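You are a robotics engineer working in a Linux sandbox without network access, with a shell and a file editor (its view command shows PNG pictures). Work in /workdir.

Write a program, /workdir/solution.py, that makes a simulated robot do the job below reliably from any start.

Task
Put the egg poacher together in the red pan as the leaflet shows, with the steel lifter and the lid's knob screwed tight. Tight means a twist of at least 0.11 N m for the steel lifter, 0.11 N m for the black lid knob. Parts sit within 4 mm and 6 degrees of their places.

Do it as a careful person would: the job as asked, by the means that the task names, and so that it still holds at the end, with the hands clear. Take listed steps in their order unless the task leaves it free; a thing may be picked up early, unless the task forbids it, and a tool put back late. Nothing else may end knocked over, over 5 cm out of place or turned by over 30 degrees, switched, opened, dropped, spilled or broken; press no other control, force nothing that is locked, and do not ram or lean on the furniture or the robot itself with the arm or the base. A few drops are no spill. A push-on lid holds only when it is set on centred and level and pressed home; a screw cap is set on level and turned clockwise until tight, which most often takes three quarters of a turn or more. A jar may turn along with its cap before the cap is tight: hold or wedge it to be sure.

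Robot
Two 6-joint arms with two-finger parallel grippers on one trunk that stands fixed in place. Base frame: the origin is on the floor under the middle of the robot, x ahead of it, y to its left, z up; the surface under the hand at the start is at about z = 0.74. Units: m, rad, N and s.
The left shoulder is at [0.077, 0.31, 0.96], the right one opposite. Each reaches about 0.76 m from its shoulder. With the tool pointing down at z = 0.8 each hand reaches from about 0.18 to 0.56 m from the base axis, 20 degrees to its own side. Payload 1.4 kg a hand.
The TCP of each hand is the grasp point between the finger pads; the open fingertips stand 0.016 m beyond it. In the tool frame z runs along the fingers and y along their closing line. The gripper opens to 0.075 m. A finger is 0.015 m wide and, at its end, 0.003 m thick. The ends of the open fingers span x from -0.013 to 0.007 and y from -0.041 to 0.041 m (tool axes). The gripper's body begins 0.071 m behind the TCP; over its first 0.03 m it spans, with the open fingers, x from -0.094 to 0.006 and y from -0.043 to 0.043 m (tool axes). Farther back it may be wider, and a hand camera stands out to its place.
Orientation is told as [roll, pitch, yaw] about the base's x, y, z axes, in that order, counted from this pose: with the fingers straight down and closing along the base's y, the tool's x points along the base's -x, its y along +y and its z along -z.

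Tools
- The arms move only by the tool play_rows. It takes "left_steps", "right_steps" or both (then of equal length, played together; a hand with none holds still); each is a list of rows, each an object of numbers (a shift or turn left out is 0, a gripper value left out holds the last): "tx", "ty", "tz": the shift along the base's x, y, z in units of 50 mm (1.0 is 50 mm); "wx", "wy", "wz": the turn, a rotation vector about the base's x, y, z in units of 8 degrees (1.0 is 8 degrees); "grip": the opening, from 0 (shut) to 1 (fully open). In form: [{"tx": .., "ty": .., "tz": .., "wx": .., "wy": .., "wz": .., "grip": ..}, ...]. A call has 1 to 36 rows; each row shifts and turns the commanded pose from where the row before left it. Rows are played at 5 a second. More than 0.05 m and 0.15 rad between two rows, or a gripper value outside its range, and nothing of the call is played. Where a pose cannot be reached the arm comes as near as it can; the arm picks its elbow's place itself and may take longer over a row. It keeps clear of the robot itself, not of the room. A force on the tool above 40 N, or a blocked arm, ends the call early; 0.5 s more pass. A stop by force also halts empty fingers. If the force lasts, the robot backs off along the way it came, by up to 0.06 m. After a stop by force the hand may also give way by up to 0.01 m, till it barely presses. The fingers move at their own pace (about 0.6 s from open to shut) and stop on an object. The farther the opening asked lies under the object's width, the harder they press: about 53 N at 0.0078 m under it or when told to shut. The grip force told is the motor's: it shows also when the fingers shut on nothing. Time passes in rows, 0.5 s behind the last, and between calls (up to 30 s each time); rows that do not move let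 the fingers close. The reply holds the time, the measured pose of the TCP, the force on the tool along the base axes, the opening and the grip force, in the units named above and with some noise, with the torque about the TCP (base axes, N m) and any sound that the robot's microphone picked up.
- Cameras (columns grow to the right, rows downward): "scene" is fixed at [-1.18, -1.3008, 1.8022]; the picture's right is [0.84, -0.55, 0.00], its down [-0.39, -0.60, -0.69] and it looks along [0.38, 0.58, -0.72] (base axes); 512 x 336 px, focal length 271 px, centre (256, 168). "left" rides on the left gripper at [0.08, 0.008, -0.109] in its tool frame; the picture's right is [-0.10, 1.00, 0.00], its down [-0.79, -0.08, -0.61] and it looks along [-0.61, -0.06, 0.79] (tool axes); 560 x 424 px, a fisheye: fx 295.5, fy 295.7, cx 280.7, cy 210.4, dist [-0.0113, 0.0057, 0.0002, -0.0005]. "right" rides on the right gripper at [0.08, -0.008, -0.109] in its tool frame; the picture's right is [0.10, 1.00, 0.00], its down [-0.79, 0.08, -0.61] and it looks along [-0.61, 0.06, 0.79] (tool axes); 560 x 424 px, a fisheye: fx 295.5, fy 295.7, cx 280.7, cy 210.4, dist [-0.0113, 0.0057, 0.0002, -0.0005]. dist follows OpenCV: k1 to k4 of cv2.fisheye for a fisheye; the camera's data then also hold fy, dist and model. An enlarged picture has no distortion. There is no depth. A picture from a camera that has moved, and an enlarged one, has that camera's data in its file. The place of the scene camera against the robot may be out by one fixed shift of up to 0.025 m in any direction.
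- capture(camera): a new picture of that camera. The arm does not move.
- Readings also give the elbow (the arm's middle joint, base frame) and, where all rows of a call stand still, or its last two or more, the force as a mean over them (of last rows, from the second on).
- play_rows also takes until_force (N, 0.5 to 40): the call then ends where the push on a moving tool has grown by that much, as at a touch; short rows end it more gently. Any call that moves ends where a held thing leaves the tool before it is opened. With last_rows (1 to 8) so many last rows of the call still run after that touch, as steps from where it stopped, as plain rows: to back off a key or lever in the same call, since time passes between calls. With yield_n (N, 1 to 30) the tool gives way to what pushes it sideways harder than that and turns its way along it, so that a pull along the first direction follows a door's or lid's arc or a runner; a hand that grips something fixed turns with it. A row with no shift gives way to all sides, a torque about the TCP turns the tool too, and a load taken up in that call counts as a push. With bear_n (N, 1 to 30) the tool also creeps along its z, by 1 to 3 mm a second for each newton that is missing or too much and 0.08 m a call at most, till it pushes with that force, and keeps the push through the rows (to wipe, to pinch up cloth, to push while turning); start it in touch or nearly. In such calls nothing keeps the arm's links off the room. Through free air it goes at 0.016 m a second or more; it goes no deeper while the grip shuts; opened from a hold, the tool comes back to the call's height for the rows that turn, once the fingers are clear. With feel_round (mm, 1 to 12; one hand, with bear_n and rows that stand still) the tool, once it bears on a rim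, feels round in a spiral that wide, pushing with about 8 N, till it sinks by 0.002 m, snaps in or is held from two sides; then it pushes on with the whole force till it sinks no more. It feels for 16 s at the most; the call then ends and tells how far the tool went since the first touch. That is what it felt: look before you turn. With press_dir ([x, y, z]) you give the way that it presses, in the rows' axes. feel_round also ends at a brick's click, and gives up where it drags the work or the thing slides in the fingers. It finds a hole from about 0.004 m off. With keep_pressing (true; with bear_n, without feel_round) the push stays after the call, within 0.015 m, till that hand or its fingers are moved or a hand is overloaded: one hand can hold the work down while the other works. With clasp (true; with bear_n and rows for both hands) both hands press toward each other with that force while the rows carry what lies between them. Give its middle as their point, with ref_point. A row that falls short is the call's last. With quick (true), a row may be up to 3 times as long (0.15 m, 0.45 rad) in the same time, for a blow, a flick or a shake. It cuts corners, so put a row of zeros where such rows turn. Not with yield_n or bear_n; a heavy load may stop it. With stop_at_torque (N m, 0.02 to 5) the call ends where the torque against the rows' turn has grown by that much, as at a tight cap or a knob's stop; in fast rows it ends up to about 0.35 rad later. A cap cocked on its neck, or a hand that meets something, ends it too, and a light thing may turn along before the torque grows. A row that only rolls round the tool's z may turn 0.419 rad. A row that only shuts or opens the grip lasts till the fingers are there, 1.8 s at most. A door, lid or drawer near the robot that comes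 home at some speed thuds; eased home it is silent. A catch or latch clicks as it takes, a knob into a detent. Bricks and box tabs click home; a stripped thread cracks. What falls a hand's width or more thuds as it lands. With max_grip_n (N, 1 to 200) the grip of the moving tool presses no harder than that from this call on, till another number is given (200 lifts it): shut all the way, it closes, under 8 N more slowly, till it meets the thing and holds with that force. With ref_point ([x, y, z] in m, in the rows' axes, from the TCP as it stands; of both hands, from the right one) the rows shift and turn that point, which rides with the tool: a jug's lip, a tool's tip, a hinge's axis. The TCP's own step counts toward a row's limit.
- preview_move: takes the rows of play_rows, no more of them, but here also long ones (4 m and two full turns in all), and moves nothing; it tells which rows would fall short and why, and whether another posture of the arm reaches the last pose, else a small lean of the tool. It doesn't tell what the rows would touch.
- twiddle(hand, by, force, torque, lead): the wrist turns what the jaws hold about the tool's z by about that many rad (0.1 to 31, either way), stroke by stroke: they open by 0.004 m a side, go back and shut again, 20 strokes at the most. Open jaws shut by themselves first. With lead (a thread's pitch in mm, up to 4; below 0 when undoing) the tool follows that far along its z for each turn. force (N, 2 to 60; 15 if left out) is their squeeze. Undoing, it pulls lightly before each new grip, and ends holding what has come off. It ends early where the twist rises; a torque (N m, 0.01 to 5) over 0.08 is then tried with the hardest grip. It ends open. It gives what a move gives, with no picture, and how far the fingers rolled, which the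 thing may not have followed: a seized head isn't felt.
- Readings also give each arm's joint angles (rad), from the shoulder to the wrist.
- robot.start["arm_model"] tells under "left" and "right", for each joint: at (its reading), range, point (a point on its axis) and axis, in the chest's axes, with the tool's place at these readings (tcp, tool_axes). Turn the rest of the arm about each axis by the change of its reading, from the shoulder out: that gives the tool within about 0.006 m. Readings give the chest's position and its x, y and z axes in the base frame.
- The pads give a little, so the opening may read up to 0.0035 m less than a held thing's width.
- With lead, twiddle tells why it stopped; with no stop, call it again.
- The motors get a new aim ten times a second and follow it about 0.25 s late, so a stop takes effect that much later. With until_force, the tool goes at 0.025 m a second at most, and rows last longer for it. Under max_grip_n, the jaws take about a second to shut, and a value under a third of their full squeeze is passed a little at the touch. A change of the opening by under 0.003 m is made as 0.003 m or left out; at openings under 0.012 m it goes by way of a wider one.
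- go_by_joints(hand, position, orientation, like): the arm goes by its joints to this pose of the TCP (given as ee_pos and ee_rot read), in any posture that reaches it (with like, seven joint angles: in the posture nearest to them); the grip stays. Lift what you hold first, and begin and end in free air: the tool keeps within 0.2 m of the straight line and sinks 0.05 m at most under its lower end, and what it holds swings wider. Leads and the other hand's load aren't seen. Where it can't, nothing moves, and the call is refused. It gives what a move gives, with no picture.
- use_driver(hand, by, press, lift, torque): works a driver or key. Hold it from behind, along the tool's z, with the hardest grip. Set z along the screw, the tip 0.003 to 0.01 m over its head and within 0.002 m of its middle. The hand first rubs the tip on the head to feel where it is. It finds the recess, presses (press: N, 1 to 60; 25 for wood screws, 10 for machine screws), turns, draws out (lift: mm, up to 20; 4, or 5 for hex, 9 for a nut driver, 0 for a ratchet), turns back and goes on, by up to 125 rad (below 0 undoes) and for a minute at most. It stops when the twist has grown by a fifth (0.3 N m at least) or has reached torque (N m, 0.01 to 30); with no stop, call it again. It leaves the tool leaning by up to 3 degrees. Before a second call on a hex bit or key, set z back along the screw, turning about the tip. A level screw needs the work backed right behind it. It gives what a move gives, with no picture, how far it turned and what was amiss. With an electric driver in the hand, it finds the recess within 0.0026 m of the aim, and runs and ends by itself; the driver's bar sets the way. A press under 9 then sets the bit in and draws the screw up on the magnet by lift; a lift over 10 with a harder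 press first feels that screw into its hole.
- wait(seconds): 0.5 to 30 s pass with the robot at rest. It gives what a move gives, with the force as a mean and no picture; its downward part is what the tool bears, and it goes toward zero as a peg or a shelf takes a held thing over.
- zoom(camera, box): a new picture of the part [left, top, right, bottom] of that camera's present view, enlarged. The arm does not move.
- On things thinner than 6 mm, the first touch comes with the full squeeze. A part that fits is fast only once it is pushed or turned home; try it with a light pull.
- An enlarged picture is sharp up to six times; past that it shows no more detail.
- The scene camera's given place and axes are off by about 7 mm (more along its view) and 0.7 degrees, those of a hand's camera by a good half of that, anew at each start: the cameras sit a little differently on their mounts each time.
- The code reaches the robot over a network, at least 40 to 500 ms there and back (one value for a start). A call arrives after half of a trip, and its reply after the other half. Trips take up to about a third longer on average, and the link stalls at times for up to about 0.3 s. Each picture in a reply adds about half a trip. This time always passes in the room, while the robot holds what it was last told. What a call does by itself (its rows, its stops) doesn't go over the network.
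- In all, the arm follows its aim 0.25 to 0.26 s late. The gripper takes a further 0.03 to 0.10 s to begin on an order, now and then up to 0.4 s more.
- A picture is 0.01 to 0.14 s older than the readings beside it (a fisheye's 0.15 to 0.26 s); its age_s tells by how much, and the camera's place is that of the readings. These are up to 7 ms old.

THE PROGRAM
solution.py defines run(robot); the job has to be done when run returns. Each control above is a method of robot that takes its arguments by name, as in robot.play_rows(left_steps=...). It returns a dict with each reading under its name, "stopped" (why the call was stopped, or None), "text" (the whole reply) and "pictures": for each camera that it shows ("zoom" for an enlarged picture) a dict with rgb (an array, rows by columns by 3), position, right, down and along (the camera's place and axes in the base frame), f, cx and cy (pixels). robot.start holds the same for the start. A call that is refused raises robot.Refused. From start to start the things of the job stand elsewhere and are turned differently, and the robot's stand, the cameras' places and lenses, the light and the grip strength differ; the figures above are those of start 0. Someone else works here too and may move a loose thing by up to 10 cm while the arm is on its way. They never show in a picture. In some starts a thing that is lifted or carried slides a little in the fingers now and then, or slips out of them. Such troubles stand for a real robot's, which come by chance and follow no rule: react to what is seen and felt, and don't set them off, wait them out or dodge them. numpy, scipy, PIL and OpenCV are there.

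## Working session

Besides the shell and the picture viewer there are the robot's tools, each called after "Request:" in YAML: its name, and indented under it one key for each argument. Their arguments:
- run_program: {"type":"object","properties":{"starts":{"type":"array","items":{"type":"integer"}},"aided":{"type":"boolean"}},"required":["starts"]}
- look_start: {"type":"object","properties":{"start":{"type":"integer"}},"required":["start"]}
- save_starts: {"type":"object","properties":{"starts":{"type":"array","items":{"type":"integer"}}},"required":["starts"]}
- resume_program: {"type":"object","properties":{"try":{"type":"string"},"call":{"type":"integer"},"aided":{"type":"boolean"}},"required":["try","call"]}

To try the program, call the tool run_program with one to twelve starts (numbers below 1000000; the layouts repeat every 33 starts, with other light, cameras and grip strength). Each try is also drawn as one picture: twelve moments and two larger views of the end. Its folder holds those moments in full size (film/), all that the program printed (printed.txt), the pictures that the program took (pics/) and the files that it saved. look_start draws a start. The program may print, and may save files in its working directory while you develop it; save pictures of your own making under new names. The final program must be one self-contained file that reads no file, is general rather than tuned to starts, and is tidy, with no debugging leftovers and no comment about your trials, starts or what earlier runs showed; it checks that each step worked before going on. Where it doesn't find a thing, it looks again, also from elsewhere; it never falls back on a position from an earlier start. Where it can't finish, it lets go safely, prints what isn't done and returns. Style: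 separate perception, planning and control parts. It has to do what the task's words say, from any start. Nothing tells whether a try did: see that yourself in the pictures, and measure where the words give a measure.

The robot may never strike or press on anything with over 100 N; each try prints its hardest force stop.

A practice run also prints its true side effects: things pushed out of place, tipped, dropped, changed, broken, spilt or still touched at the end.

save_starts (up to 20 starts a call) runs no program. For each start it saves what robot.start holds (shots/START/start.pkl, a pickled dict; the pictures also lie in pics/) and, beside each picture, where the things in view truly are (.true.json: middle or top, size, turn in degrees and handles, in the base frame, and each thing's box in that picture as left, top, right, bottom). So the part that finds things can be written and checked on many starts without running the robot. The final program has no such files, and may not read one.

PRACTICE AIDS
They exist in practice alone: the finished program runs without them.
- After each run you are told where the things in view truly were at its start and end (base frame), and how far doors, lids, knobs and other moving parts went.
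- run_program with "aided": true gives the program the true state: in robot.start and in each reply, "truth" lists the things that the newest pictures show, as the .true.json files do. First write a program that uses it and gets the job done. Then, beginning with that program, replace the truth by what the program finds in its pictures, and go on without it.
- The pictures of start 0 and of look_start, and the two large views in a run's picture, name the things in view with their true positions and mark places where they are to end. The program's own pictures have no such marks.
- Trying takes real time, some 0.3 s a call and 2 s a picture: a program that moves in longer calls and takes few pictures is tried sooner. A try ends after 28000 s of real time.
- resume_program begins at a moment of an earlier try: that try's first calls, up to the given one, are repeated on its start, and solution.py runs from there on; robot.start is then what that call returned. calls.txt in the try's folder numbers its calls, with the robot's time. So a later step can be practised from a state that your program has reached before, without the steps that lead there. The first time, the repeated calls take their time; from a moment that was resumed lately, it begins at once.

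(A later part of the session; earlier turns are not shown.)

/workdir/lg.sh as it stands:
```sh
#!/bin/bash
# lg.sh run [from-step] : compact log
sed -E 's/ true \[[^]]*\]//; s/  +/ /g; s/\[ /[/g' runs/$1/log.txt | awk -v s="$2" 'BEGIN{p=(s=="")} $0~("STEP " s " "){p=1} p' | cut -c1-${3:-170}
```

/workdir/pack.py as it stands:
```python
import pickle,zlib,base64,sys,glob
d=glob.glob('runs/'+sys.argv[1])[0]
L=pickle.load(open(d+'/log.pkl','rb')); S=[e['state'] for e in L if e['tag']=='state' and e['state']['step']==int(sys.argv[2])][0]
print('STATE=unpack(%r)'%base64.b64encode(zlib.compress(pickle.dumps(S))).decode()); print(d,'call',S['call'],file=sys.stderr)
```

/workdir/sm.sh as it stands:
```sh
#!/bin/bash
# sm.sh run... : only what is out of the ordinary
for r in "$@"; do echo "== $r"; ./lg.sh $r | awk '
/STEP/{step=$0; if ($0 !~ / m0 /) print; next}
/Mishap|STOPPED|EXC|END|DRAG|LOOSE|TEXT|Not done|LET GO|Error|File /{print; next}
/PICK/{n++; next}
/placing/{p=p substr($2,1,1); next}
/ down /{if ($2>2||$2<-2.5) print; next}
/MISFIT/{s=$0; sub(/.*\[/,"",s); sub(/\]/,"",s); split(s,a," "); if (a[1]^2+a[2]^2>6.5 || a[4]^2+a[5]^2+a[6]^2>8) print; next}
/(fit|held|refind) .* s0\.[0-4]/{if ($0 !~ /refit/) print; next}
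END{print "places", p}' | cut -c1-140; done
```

Request:
run_program:
  starts: [148,149,150,151,152,153,154,155]

```text
start 148: the program ran to its end; ended at 1326 s after 850 calls; force stops 0; side effects: none; picture: runs/044_start148/film.png
truly, at the start (base frame, m): red poacher pan middle [0.524, 0.196, 0.774], turned -90.0 degrees; cup plate middle [0.529, 0.523, 0.767], turned -94.0 degrees; poaching cup middle [0.572, 0.356, 0.773], turned -15.0 degrees; poaching cup middle [0.296, 0.364, 0.767], turned 146.0 degrees; poaching cup middle [0.392, 0.021, 0.773], turned 62.0 degrees; poaching cup middle [0.318, -0.114, 0.768], turned 106.0 degrees; glass lid middle [0.535, -0.151, 0.773], turned -90.0 degrees; steel lifter middle [0.666, 0.469, 0.752], turned -20.0 degrees; black lid knob middle [0.621, 0.044, 0.767], turned -139.0 degrees; cream draining board middle [0.489, -0.105, 0.745], turned -90.0 degrees; grey draining board middle [0.477, 0.479, 0.749], turned -94.0 degrees
truly, at the end (base frame, m): red poacher pan middle [0.528, 0.194, 0.774], turned -90.0 degrees; cup plate middle [0.526, 0.194, 0.788], turned -89.0 degrees; poaching cup middle [0.561, 0.159, 0.778], turned -43.0 degrees; poaching cup middle [0.561, 0.231, 0.778], turned 47.0 degrees; poaching cup middle [0.49, 0.229, 0.778], turned 136.0 degrees; poaching cup middle [0.49, 0.157, 0.778], turned -136.0 degrees; glass lid middle [0.527, 0.194, 0.824], turned -53.0 degrees; steel lifter middle [0.526, 0.194, 0.799], turned 85.0 degrees; black lid knob middle [0.527, 0.194, 0.848], turned -123.0 degrees; grey draining board middle [0.477, 0.479, 0.749], turned -94.0 degrees

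start 149: the program ran to its end; ended at 2442 s after 1034 calls; force stops 0; side effects: poach lifter on the floor; picture: runs/044_start149/film.png
truly, at the start (base frame, m): red poacher pan middle [0.557, 0.119, 0.774], turned -88.0 degrees; cup plate middle [0.568, 0.479, 0.767], turned -90.0 degrees; poaching cup middle [0.54, 0.301, 0.773], turned -136.0 degrees; poaching cup middle [0.355, 0.394, 0.769], turned -1.0 degrees; poaching cup middle [0.542, -0.051, 0.773], turned 93.0 degrees; poaching cup middle [0.364, -0.039, 0.769], turned 13.0 degrees; glass lid middle [0.46, -0.241, 0.773], turned 98.0 degrees; steel lifter middle [0.411, 0.514, 0.762], turned -11.0 degrees; black lid knob middle [0.45, -0.031, 0.767], turned 174.0 degrees; cream draining board middle [0.527, -0.151, 0.745], turned -90.0 degrees; grey draining board middle [0.52, 0.431, 0.749], turned -90.0 degrees
truly, at the end (base frame, m): red poacher pan middle [0.557, 0.119, 0.774], turned -88.0 degrees; cup plate middle [0.557, 0.117, 0.788], turned -90.0 degrees; poaching cup middle [0.409, 0.212, 0.763], turned -146.0 degrees; poaching cup middle [0.505, 0.326, 0.773], turned 21.0 degrees; poaching cup middle [0.542, -0.051, 0.773], turned 93.0 degrees; poaching cup middle [0.364, -0.039, 0.769], turned 13.0 degrees; glass lid middle [0.46, -0.241, 0.773], turned 98.0 degrees; black lid knob middle [0.45, -0.031, 0.767], turned 174.0 degrees; grey draining board middle [0.52, 0.431, 0.749], turned -90.0 degrees

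start 150: the program ran to its end; ended at 1827 s after 1008 calls; force stops 0; side effects: none; picture: runs/044_start150/film.png
truly, at the start (base frame, m): red poacher pan middle [0.462, 0.083, 0.774], turned -84.0 degrees; cup plate middle [0.479, 0.421, 0.767], turned -92.0 degrees; poaching cup middle [0.251, 0.254, 0.767], turned 167.0 degrees; poaching cup middle [0.316, 0.452, 0.773], turned 97.0 degrees; poaching cup middle [0.463, -0.093, 0.773], turned 29.0 degrees; poaching cup middle [0.319, -0.251, 0.773], turned 176.0 degrees; glass lid middle [0.487, -0.249, 0.773], turned -90.0 degrees; steel lifter middle [0.314, 0.384, 0.761], turned 22.0 degrees; black lid knob middle [0.369, -0.1, 0.767], turned -162.0 degrees; cream draining board middle [0.441, -0.203, 0.745], turned -90.0 degrees; grey draining board middle [0.429, 0.375, 0.749], turned -92.0 degrees
truly, at the end (base frame, m): red poacher pan middle [0.462, 0.084, 0.774], turned -85.0 degrees; cup plate middle [0.461, 0.085, 0.788], turned -85.0 degrees; poaching cup middle [0.428, 0.047, 0.778], turned -129.0 degrees; poaching cup middle [0.424, 0.117, 0.778], turned 139.0 degrees; poaching cup middle [0.494, 0.123, 0.778], turned 49.0 degrees; poaching cup middle [0.498, 0.053, 0.778], turned -40.0 degrees; glass lid middle [0.462, 0.085, 0.824], turned -53.0 degrees; steel lifter middle [0.461, 0.085, 0.799], turned 59.0 degrees; black lid knob middle [0.462, 0.085, 0.848], turned -137.0 degrees; grey draining board middle [0.429, 0.375, 0.749], turned -92.0 degrees; cream draining board middle [0.441, -0.203, 0.745], turned -90.0 degrees; napkin middle [0.626, -0.47, 0.763], its own corners [[0.633, -0.485, 0.741], [0.689, -0.551, 0.745], [0.702, -0.479, 0.771],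 [0.507, -0.383, 0.743]], 23% lying open

start 151: the program ran to its end; ended at 1441 s after 919 calls; force stops 0; side effects: none; picture: runs/044_start151/film.png
truly, at the start (base frame, m): red poacher pan middle [0.484, 0.14, 0.774], turned -90.0 degrees; cup plate middle [0.46, 0.5, 0.767], turned -90.0 degrees; poaching cup middle [0.293, 0.212, 0.763], turned 27.0 degrees; poaching cup middle [0.422, 0.326, 0.773], turned 83.0 degrees; poaching cup middle [0.288, 0.009, 0.768], turned 95.0 degrees; poaching cup middle [0.418, -0.047, 0.773], turned -23.0 degrees; glass lid middle [0.485, -0.201, 0.773], turned -90.0 degrees; steel lifter middle [0.545, 0.318, 0.762], turned -76.0 degrees; black lid knob middle [0.55, -0.009, 0.767], turned 77.0 degrees; cream draining board middle [0.439, -0.155, 0.745], turned -90.0 degrees; grey draining board middle [0.413, 0.451, 0.749], turned -90.0 degrees; leaflet middle [0.729, 0.16, 0.873], turned -92.0 degrees
truly, at the end (base frame, m): red poacher pan middle [0.484, 0.14, 0.774], turned -90.0 degrees; cup plate middle [0.485, 0.139, 0.788], turned -90.0 degrees; poaching cup middle [0.52, 0.175, 0.778], turned 46.0 degrees; poaching cup middle [0.449, 0.104, 0.778], turned -135.0 degrees; poaching cup middle [0.449, 0.176, 0.778], turned 135.0 degrees; poaching cup middle [0.52, 0.104, 0.778], turned -46.0 degrees; glass lid middle [0.486, 0.139, 0.824], turned -50.0 degrees; steel lifter middle [0.485, 0.139, 0.799], turned -165.0 degrees; black lid knob middle [0.486, 0.139, 0.848], turned 71.0 degrees; grey draining board middle [0.413, 0.451, 0.749], turned -90.0 degrees; cream draining board middle [0.439, -0.155, 0.745], turned -90.0 degrees; napkin middle [0.626, -0.42, 0.763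], its own corners [[0.633, -0.435, 0.741], [0.689, -0.501, 0.745], [0.702, -0.429, 0.771], [0.507, -0.333, 0.743]], 23% lying open

start 152: the program ran to its end; ended at 1482 s after 937 calls; force stops 0; side effects: none; picture: runs/044_start152/film.png
truly, at the start (base frame, m): red poacher pan middle [0.534, 0.09, 0.774], turned -90.0 degrees; cup plate middle [0.527, 0.448, 0.767], turned -91.0 degrees; poaching cup middle [0.39, 0.284, 0.773], turned -165.0 degrees; poaching cup middle [0.521, 0.262, 0.773], turned 149.0 degrees; poaching cup middle [0.333, 0.026, 0.763], turned -176.0 degrees; poaching cup middle [0.388, -0.27, 0.773], turned 3.0 degrees; glass lid middle [0.535, -0.251, 0.773], turned -90.0 degrees; steel lifter middle [0.609, 0.29, 0.762], turned 110.0 degrees; black lid knob middle [0.344, 0.128, 0.757], turned 14.0 degrees; grey draining board middle [0.479, 0.401, 0.749], turned -91.0 degrees; cream draining board middle [0.489, -0.205, 0.745], turned -90.0 degrees
truly, at the end (base frame, m): red poacher pan middle [0.536, 0.09, 0.774], turned -90.0 degrees; cup plate middle [0.535, 0.091, 0.788], turned -89.0 degrees; poaching cup middle [0.498, 0.125, 0.778], turned 135.0 degrees; poaching cup middle [0.5, 0.055, 0.778], turned -133.0 degrees; poaching cup middle [0.57, 0.127, 0.778], turned 47.0 degrees; poaching cup middle [0.572, 0.057, 0.778], turned -43.0 degrees; glass lid middle [0.534, 0.091, 0.824], turned -59.0 degrees; steel lifter middle [0.535, 0.091, 0.799], turned -164.0 degrees; black lid knob middle [0.534, 0.091, 0.848], turned 22.0 degrees; grey draining board middle [0.479, 0.401, 0.749], turned -91.0 degrees; cream draining board middle [0.489, -0.205, 0.745], turned -90.0 degrees

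start 153: the program ran to its end; ended at 2023 s after 1129 calls; force stops 0; side effects: none; picture: runs/044_start153/film.png
truly, at the start (base frame, m): red poacher pan middle [0.567, -0.035, 0.774], turned -92.0 degrees; cup plate middle [0.579, 0.346, 0.767], turned -91.0 degrees; poaching cup middle [0.371, 0.023, 0.763], turned 36.0 degrees; poaching cup middle [0.464, 0.158, 0.773], turned 12.0 degrees; poaching cup middle [0.422, -0.288, 0.773], turned 3.0 degrees; poaching cup middle [0.367, -0.196, 0.767], turned 56.0 degrees; glass lid middle [0.585, -0.351, 0.773], turned -90.0 degrees; steel lifter middle [0.423, 0.256, 0.762], turned -126.0 degrees; black lid knob middle [0.482, -0.194, 0.767], turned -96.0 degrees; cream draining board middle [0.539, -0.305, 0.745], turned -90.0 degrees; grey draining board middle [0.53, 0.299, 0.749], turned -91.0 degrees
truly, at the end (base frame, m): red poacher pan middle [0.572, -0.033, 0.774], turned -92.0 degrees; cup plate middle [0.572, -0.033, 0.788], turned -92.0 degrees; poaching cup middle [0.606, -0.07, 0.778], turned -47.0 degrees; poaching cup middle [0.535, -0.067, 0.778], turned -138.0 degrees; poaching cup middle [0.608, 0.001, 0.778], turned 42.0 degrees; poaching cup middle [0.538, 0.004, 0.778], turned 133.0 degrees; glass lid middle [0.57, -0.034, 0.824], turned -63.0 degrees; steel lifter middle [0.572, -0.033, 0.799], turned -110.0 degrees; black lid knob middle [0.57, -0.034, 0.848], turned -102.0 degrees; grey draining board middle [0.53, 0.299, 0.749], turned -91.0 degrees; cream draining board middle [0.539, -0.305, 0.745], turned -90.0 degrees

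start 154: the program ran to its end; ended at 2028 s after 1232 calls; force stops 0; side effects: none; picture: runs/044_start154/film.png
truly, at the start (base frame, m): red poacher pan middle [0.417, 0.033, 0.774], turned -93.0 degrees; cup plate middle [0.437, 0.383, 0.767], turned -90.0 degrees; poaching cup middle [0.359, 0.188, 0.773], turned -4.0 degrees; poaching cup middle [0.27, 0.339, 0.773], turned 44.0 degrees; poaching cup middle [0.413, -0.16, 0.773], turned 7.0 degrees; poaching cup middle [0.228, -0.249, 0.769], turned -15.0 degrees; glass lid middle [0.44, -0.306, 0.773], turned -89.0 degrees; steel lifter middle [0.479, 0.253, 0.762], turned 24.0 degrees; black lid knob middle [0.238, 0.001, 0.757], turned 156.0 degrees; cream draining board middle [0.393, -0.261, 0.745], turned -89.0 degrees; grey draining board middle [0.389, 0.335, 0.749], turned -90.0 degrees; leaflet middle [0.68, 0.064, 0.873], turned -94.0 degrees
truly, at the end (base frame, m): red poacher pan middle [0.417, 0.032, 0.774], turned -93.0 degrees; cup plate middle [0.416, 0.031, 0.788], turned -92.0 degrees; poaching cup middle [0.449, -0.006, 0.778], turned -47.0 degrees; poaching cup middle [0.378, -0.002, 0.778], turned -139.0 degrees; poaching cup middle [0.454, 0.066, 0.778], turned 43.0 degrees; poaching cup middle [0.382, 0.069, 0.778], turned 132.0 degrees; glass lid middle [0.418, 0.031, 0.824], turned -36.0 degrees; steel lifter middle [0.416, 0.031, 0.799], turned 165.0 degrees; black lid knob middle [0.418, 0.031, 0.848], turned 113.0 degrees; grey draining board middle [0.389, 0.335, 0.749], turned -90.0 degrees; cream draining board middle [0.393, -0.261, 0.745], turned -89.0 degrees; napkin middle [0.577, -0.52, 0.763], its own corners [[0.583, -0.535,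 0.741], [0.64, -0.601, 0.745], [0.652, -0.529, 0.771], [0.457, -0.433, 0.743]], 23% lying open

start 155: the program ran to its end; ended at 1438 s after 950 calls; force stops 0; side effects: none; picture: runs/044_start155/film.png
truly, at the start (base frame, m): red poacher pan middle [0.484, 0.04, 0.774], turned -90.0 degrees; cup plate middle [0.475, 0.4, 0.767], turned -89.0 degrees; poaching cup middle [0.439, 0.218, 0.773], turned -73.0 degrees; poaching cup middle [0.311, 0.286, 0.773], turned 126.0 degrees; poaching cup middle [0.556, -0.116, 0.773], turned 69.0 degrees; poaching cup middle [0.281, -0.083, 0.763], turned -156.0 degrees; glass lid middle [0.485, -0.301, 0.773], turned -90.0 degrees; steel lifter middle [0.314, 0.121, 0.752], turned 53.0 degrees; black lid knob middle [0.345, -0.252, 0.767], turned -116.0 degrees; grey draining board middle [0.427, 0.352, 0.749], turned -89.0 degrees; cream draining board middle [0.439, -0.255, 0.745], turned -90.0 degrees
truly, at the end (base frame, m): red poacher pan middle [0.485, 0.04, 0.774], turned -90.0 degrees; cup plate middle [0.484, 0.04, 0.788], turned -91.0 degrees; poaching cup middle [0.519, 0.004, 0.778], turned -45.0 degrees; poaching cup middle [0.45, 0.077, 0.778], turned 132.0 degrees; poaching cup middle [0.521, 0.075, 0.778], turned 44.0 degrees; poaching cup middle [0.448, 0.006, 0.778], turned -136.0 degrees; glass lid middle [0.485, 0.04, 0.824], turned -53.0 degrees; steel lifter middle [0.484, 0.04, 0.799], turned -177.0 degrees; black lid knob middle [0.485, 0.04, 0.848], turned -148.0 degrees; grey draining board middle [0.427, 0.352, 0.749], turned -89.0 degrees; cream draining board middle [0.439, -0.255, 0.745], turned -90.0 degrees; napkin middle [0.626, -0.52, 0.763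], its own corners [[0.633, -0.535, 0.741], [0.689, -0.601, 0.745], [0.702, -0.529, 0.771], [0.507, -0.433, 0.743]], 23% lying open
```

```bash
cd /workdir; ./lg.sh 044_start149 2 | grep -vE "refit" | cut -c1-150 | sed -n 1,45p; ./sm.sh 044_start148 044_start150 044_start151 044_start152 044_start153 044_start154 044_start155 | cut -c1-140
```

```text
[106 191s] STEP 2 set the steel lifter on its stud m0 cpu 81 mem 422
[106 191s] PICK steel lifter [0.421, 0.521, 0.761] y174 t91 cost 24.5
 #39 fit steel lifter s0.67 moved [0. 0.2 -0.2 -0. 0. -0. ] y171.2 t92.0 
 #40 refind steel lifter s0.66 [0.418, 0.523, 0.763] y171 t92 
 #41 fit steel lifter s0.70 moved [1.3 -1.5 -0.4 -0. 0. -0.3] y171.1 t91.9 
 approached [-0.4 -0.2 -1. 0. -0. -0.1] F [-0.4 0.2 -0.6]
 #42 held steel lifter s0.75 moved [0.6 0.3 -0.5 -0.2 0. -0.1] y174.4 t91.1 
 picked left grip0 pitch -40 w 0.022 F [-0.1 -0.5 -0.6] q [0.29 0.68 1.83 0.51 -0.85 -1.37]
 placing stop [0.464, 0.35, 0.75] tilt 0 q [-0.24 0.68 2.2 -0.03 -0.59 1.8 ]
 watch cup 0.82
 watch cup 0.82
 #44 held steel lifter s0.69 moved [-1.2 0.6 -1.6 0.2 1.3 -0. ] y51.2 t2.0 
[143 251s] STOPPED stopped in row 2 (left hand): the held thing left the tool; the commanded pose is now the measured one
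Mishap: stopped in row 2 (left hand): the held thing left the tool; the commanded pose is now the measured one.
[143 251s] STEP 3 set the steel lifter on its stud m1 cpu 88 mem 422
 TEXT ['heard: thud']
 TEXT ['heard: thud']
 search steel lifter s0.48 [0.62, 0.031, 0.745] y84 t91 9 cpu 129
 search cup s0.68 [0.363, 0.399, 0.769] y6 t23 3 cpu 157
 look_at cup left [0.349, 0.4, 0.834] q [0.33 0.59 1.71 1.06 0.04 0.04]
 #68 fit cup s0.84 moved [0. -0. 0. 0.1 -0.1 -0.4] y-2.0 t22.1 
 #69 refind cup s0.82 [0.363, 0.399, 0.768] y-2 t22 
 look_at steel lifter right [0.522, -0.068, 0.938] q [0.42 0.69 1.12 0.89 -0.19 -0.24]
 #70 refind steel lifter s0.21 [0.62, 0.031, 0.745] y84 t91 
 look_at steel lifter left [0.505, 0.467, 0.824] q [0.52 0.89 1.21 1.07 0.21 -1.6 ]
 #71 refind steel lifter s0.31 [0.511, 0.456, 0.748] y-72 t79 
 look_at steel lifter left [0.506, 0.517, 0.845] q [0.46 0.81 1.23 0.8 0.1 0.17]
 #72 refind steel lifter s0.32 [0.511, 0.523, 0.763] y-145 t84 
 look_at steel lifter left [0.389, 0.294, 0.833] q [-0.01 0.51 1.79 0.88 0.05 -0.03]
 #73 refind steel lifter s0.32 [0.388, 0.295, 0.757] y-1 t10 
 look_at steel lifter left [0.372, 0.3, 0.831] q [0.01 0.62 1.68 1.06 0.04 -0.01]
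 #74 refind steel lifter s0.31 [0.387, 0.299, 0.763] y83 t84 
 look_at steel lifter left [0.492, 0.411, 0.846] q [0.27 0.78 1.27 0.97 0. -0.26]
 #75 refind steel lifter s0.24 [0.504, 0.42, 0.775] y77 t165 
 look_at steel lifter left [0.579, 0.438, 0.877] q [0.26 0.78 1.2 0.67 0.03 -0.02]
 #76 refind steel lifter s0.16 [0.632, 0.451, 0.757] y-179 t75 
 look_at steel lifter right [0.499, -0.014, 0.875] q [0.57 0.73 1.3 0.65 0.02 0.12]
 #77 refind steel lifter s0.24 [0.557, 0.015, 0.75] y-169 t88 
 look_at steel lifter left [0.388, 0.351, 0.857] q [0.16 0.34 1.92 0.76 0.08 0.14]
 #78 refind steel lifter s0.31 [0.379, 0.355, 0.767] y-180 t38 
Mishap: the steel lifter isn't to be seen.
[213 436s] STEP 4 set the steel lifter on its stud m2 cpu 179 mem 450
 search steel lifter s0.46 [0.507, 0.523, 0.762] y-1 t14 9 cpu 217
 search cup s0.79 [0.362, 0.399, 0.768] y-18 t22 3 cpu 245
 look_at cup left [0.362, 0.4, 0.843] q [0.26 0.44 1.85 0.89 0.05 0.5 ]
== 044_start148
 #115 fit cup s0.85 LOOSE 0.74 moved [0.5 -0.7 -0.2 -1.3 -0.1 4.9] y145.8 t16.7 
[850 1326s] END cpu 162 mem 447
places gsggggggsg
== 044_start150
 #47 held steel lifter s0.56 LOOSE 0.33 moved [13.4 3. 3.5 1.7 -49.8 -6.2] y-83.1 t49.0 
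 down 4.7 [2.7 -1.1 4.7 -1.5 -0.8 0. ] F [-1.1 0.7 5.4]
 #88 refind cup s0.00 [0.318, 0.453, 0.773] y97 t0 
Mishap: the cup isn't where it was seen.
[447 854s] STEP 6 put a cup in m1 cpu 133 mem 389
[1008 1827s] END cpu 202 mem 415
places gsssggggsggg
== 044_start151
 down -2.6 [-1.5 0.2 -2.3 -0.1 0.3 -0. ] F [-0.9 1.8 0.3]
 down -3.2 [-1.1 0.9 -2.7 0.3 0.2 0.2] F [-0.4 0.4 -0.2]
 #51 fit steel lifter s0.15 moved [0.9 -1.6 -0.6 0.1 0. -1.6] y-169.7 t90.8 
Mishap: the steel lifter isn't where it was expected.
[168 253s] STEP 3 set the steel lifter on its stud m1 cpu 84 mem 431
[919 1441s] END cpu 214 mem 443
places gggsggggggg
== 044_start152
 #49 held steel lifter s0.69 LOOSE 0.08 moved [1.2 -0.1 -7.8 -0.4 -0.5 -0. ] y17.5 t0.2 
[937 1482s] END cpu 157 mem 425
places gsggggsggg
== 044_start153
 #37 fit steel lifter s0.68 LOOSE 0.47 moved [-3.4 2.2 -0.7 -0.5 0.3 0.5] y64.0 t91.3 
 #38 refind steel lifter s0.49 [0.411, 0.262, 0.763] y64 t91 
 #39 fit steel lifter s0.72 LOOSE 0.46 moved [-0.8 -0. 0.7 -0. 0. -0.1] y64.3 t91.3 
Mishap: the fingers missed the steel lifter.
[129 247s] STEP 3 set the steel lifter on its stud m1 cpu 85 mem 386
[1129 2023s] END cpu 209 mem 434
places gsggggsggg
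== 044_start154
[170 286s] STOPPED stopped in row 11 (left hand): the held thing left the tool; the commanded pose is now the measured one
Mishap: stopped in row 11 (left hand): the held thing left the tool; the commanded pose is now the measured one.
[170 286s] STEP 3 set the steel lifter on its stud m1 cpu 98 mem 442
 #89 fit steel lifter s0.65 LOOSE 0.52 moved [0. -0.7 -1.1 0.4 0.4 -0.1] y-55.3 t90.8 
 #168 fit cup s0.86 LOOSE 0.75 moved [1.5 -0.8 2.4 -1.5 -4.6 -0. ] y-15.6 t24.7 
 MISFIT cup [-1.2 -2.7 -2. 0. -0.1 2.7]
Mishap: there is no way to take the cup.
[888 1448s] STEP 10 put a cup in m1 cpu 251 mem 458
[961 1581s] STOPPED stopped in row 9 (right hand): the held thing left the tool; the commanded pose is now the measured one
Mishap: stopped in row 9 (right hand): the held thing left the tool; the commanded pose is now the measured one.
[961 1581s] STEP 13 put the lid on m1 cpu 266 mem 458
[1232 2028s] END cpu 284 mem 467
places gssssgggggsggg
== 044_start155
[71 133s] STOPPED stopped in row 6 (left hand): the held thing left the tool; the commanded pose is now the measured one
Mishap: stopped in row 6 (left hand): the held thing left the tool; the commanded pose is now the measured one.
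[71 133s] STEP 2 put the cup plate into the pan m1 cpu 75 mem 427
[950 1438s] END cpu 205 mem 443
places ggsggggggg
```

```bash
cd /workdir && ls && wc -l src/*.py && cat sm.sh st.sh lg.sh mk.sh
```

```text
R.pkl
__pycache__
ba.py
ba2.py
cal0.pkl
cal1.pkl
cal2.pkl
corp.py
cupcases.pkl
cupworlds.pkl
dev.py
e
ed.py
fit.py
fit2.py
kin.py
kin0.py
lg.sh
lib.py
lifterzooms.pkl
log.txt
m.py
mk.sh
mont.py
o1.txt
o2.txt
pack.py
pics
ref.pkl
runs
sh.py
sh2.py
shots
sm.sh
solution.py
src
src_old
src_old10
src_old2
src_old3
src_old4
src_old5
src_old6
src_old7
src_old8
src_old9
st.sh
start0
t1.py
t10.py
t11.py
t12.py
t13.py
t14.py
t15.py
t16.py
t17.py
t18.py
t19.py
t2.py
t20.py
t21.py
t22.py
t23.py
t24.py
t25.py
t26.py
t27.py
t28.py
t29.py
t3.py
t30.py
t31.py
t32.py
t33.py
t34.py
t35.py
t36.py
t37.py
t38.py
t39.py
t4.py
t40.py
t41.py
t42.py
t43.py
t44.py
t45.py
t46.py
t47.py
t48.py
t49.py
t5.py
t50.py
t51.py
t52.py
t53.py
t54.py
t55.py
t56.py
t57.py
t58.py
t59.py
t6.py
t60.py
t61.py
t62.py
t63.py
t64.py
t65.py
t66.py
t67.py
t68.py
t69.py
t7.py
t70.py
t71.py
t72.py
t73.py
t74.py
t75.py
t76.py
t77.py
t78.py
t79.py
t8.py
t80.py
t81.py
t82.py
t9.py
tab.py
v
   227 src/a_geometry.py
   192 src/b_parts.py
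    47 src/b_shapes.py
   313 src/c_view.py
   125 src/d_fit.py
   167 src/e_find.py
   283 src/e_world.py
   389 src/f_plan.py
   162 src/g_control.py
   567 src/h_job.py
  2472 total
#!/bin/bash
# sm.sh run... : only what is out of the ordinary
for r in "$@"; do echo "== $r"; ./lg.sh $r | awk '
/STEP/{step=$0; if ($0 !~ / m0 /) print; next}
/Mishap|STOPPED|EXC|END|DRAG|LOOSE|TEXT|Not done|LET GO|Error|File /{print; next}
/PICK/{n++; next}
/placing/{p=p substr($2,1,1); next}
/ down /{if ($2>2||$2<-2.5) print; next}
/MISFIT/{s=$0; sub(/.*\[/,"",s); sub(/\]/,"",s); split(s,a," "); if (a[1]^2+a[2]^2>6.5 || a[4]^2+a[5]^2+a[6]^2>8) print; next}
/(fit|held|refind) .* s0\.[0-4]/{if ($0 !~ /refit/) print; next}
END{print "places", p}' | cut -c1-140; done
#!/bin/bash
# st.sh run from-step [lines]
./lg.sh $1 $2 | grep -E "STEP|Mishap|PICK|search|refind|DRAG|LET GO|Not done|EXC|STOPPED" | grep -vE "refind steel lifter s0\.[0-3]|search steel" | sed -E 's/ cpu.*//; s/ err .*//' | cut -c1-110 | head -${3:-30}
#!/bin/bash
# lg.sh run [from-step] : compact log
sed -E 's/ true \[[^]]*\]//; s/  +/ /g; s/\[ /[/g' runs/$1/log.txt | awk -v s="$2" 'BEGIN{p=(s=="")} $0~("STEP " s " "){p=1} p' | cut -c1-${3:-170}
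#!/bin/bash
# mk.sh script.py [runglob [checkpoint]] : dev solution
{ cat /workdir/src/*.py /workdir/dev.py; [ -n "$2" ] && python3 /workdir/pack.py $2 $3; cat $1; } > /workdir/solution.py; python3 -m py_compile /workdir/solution.py
```

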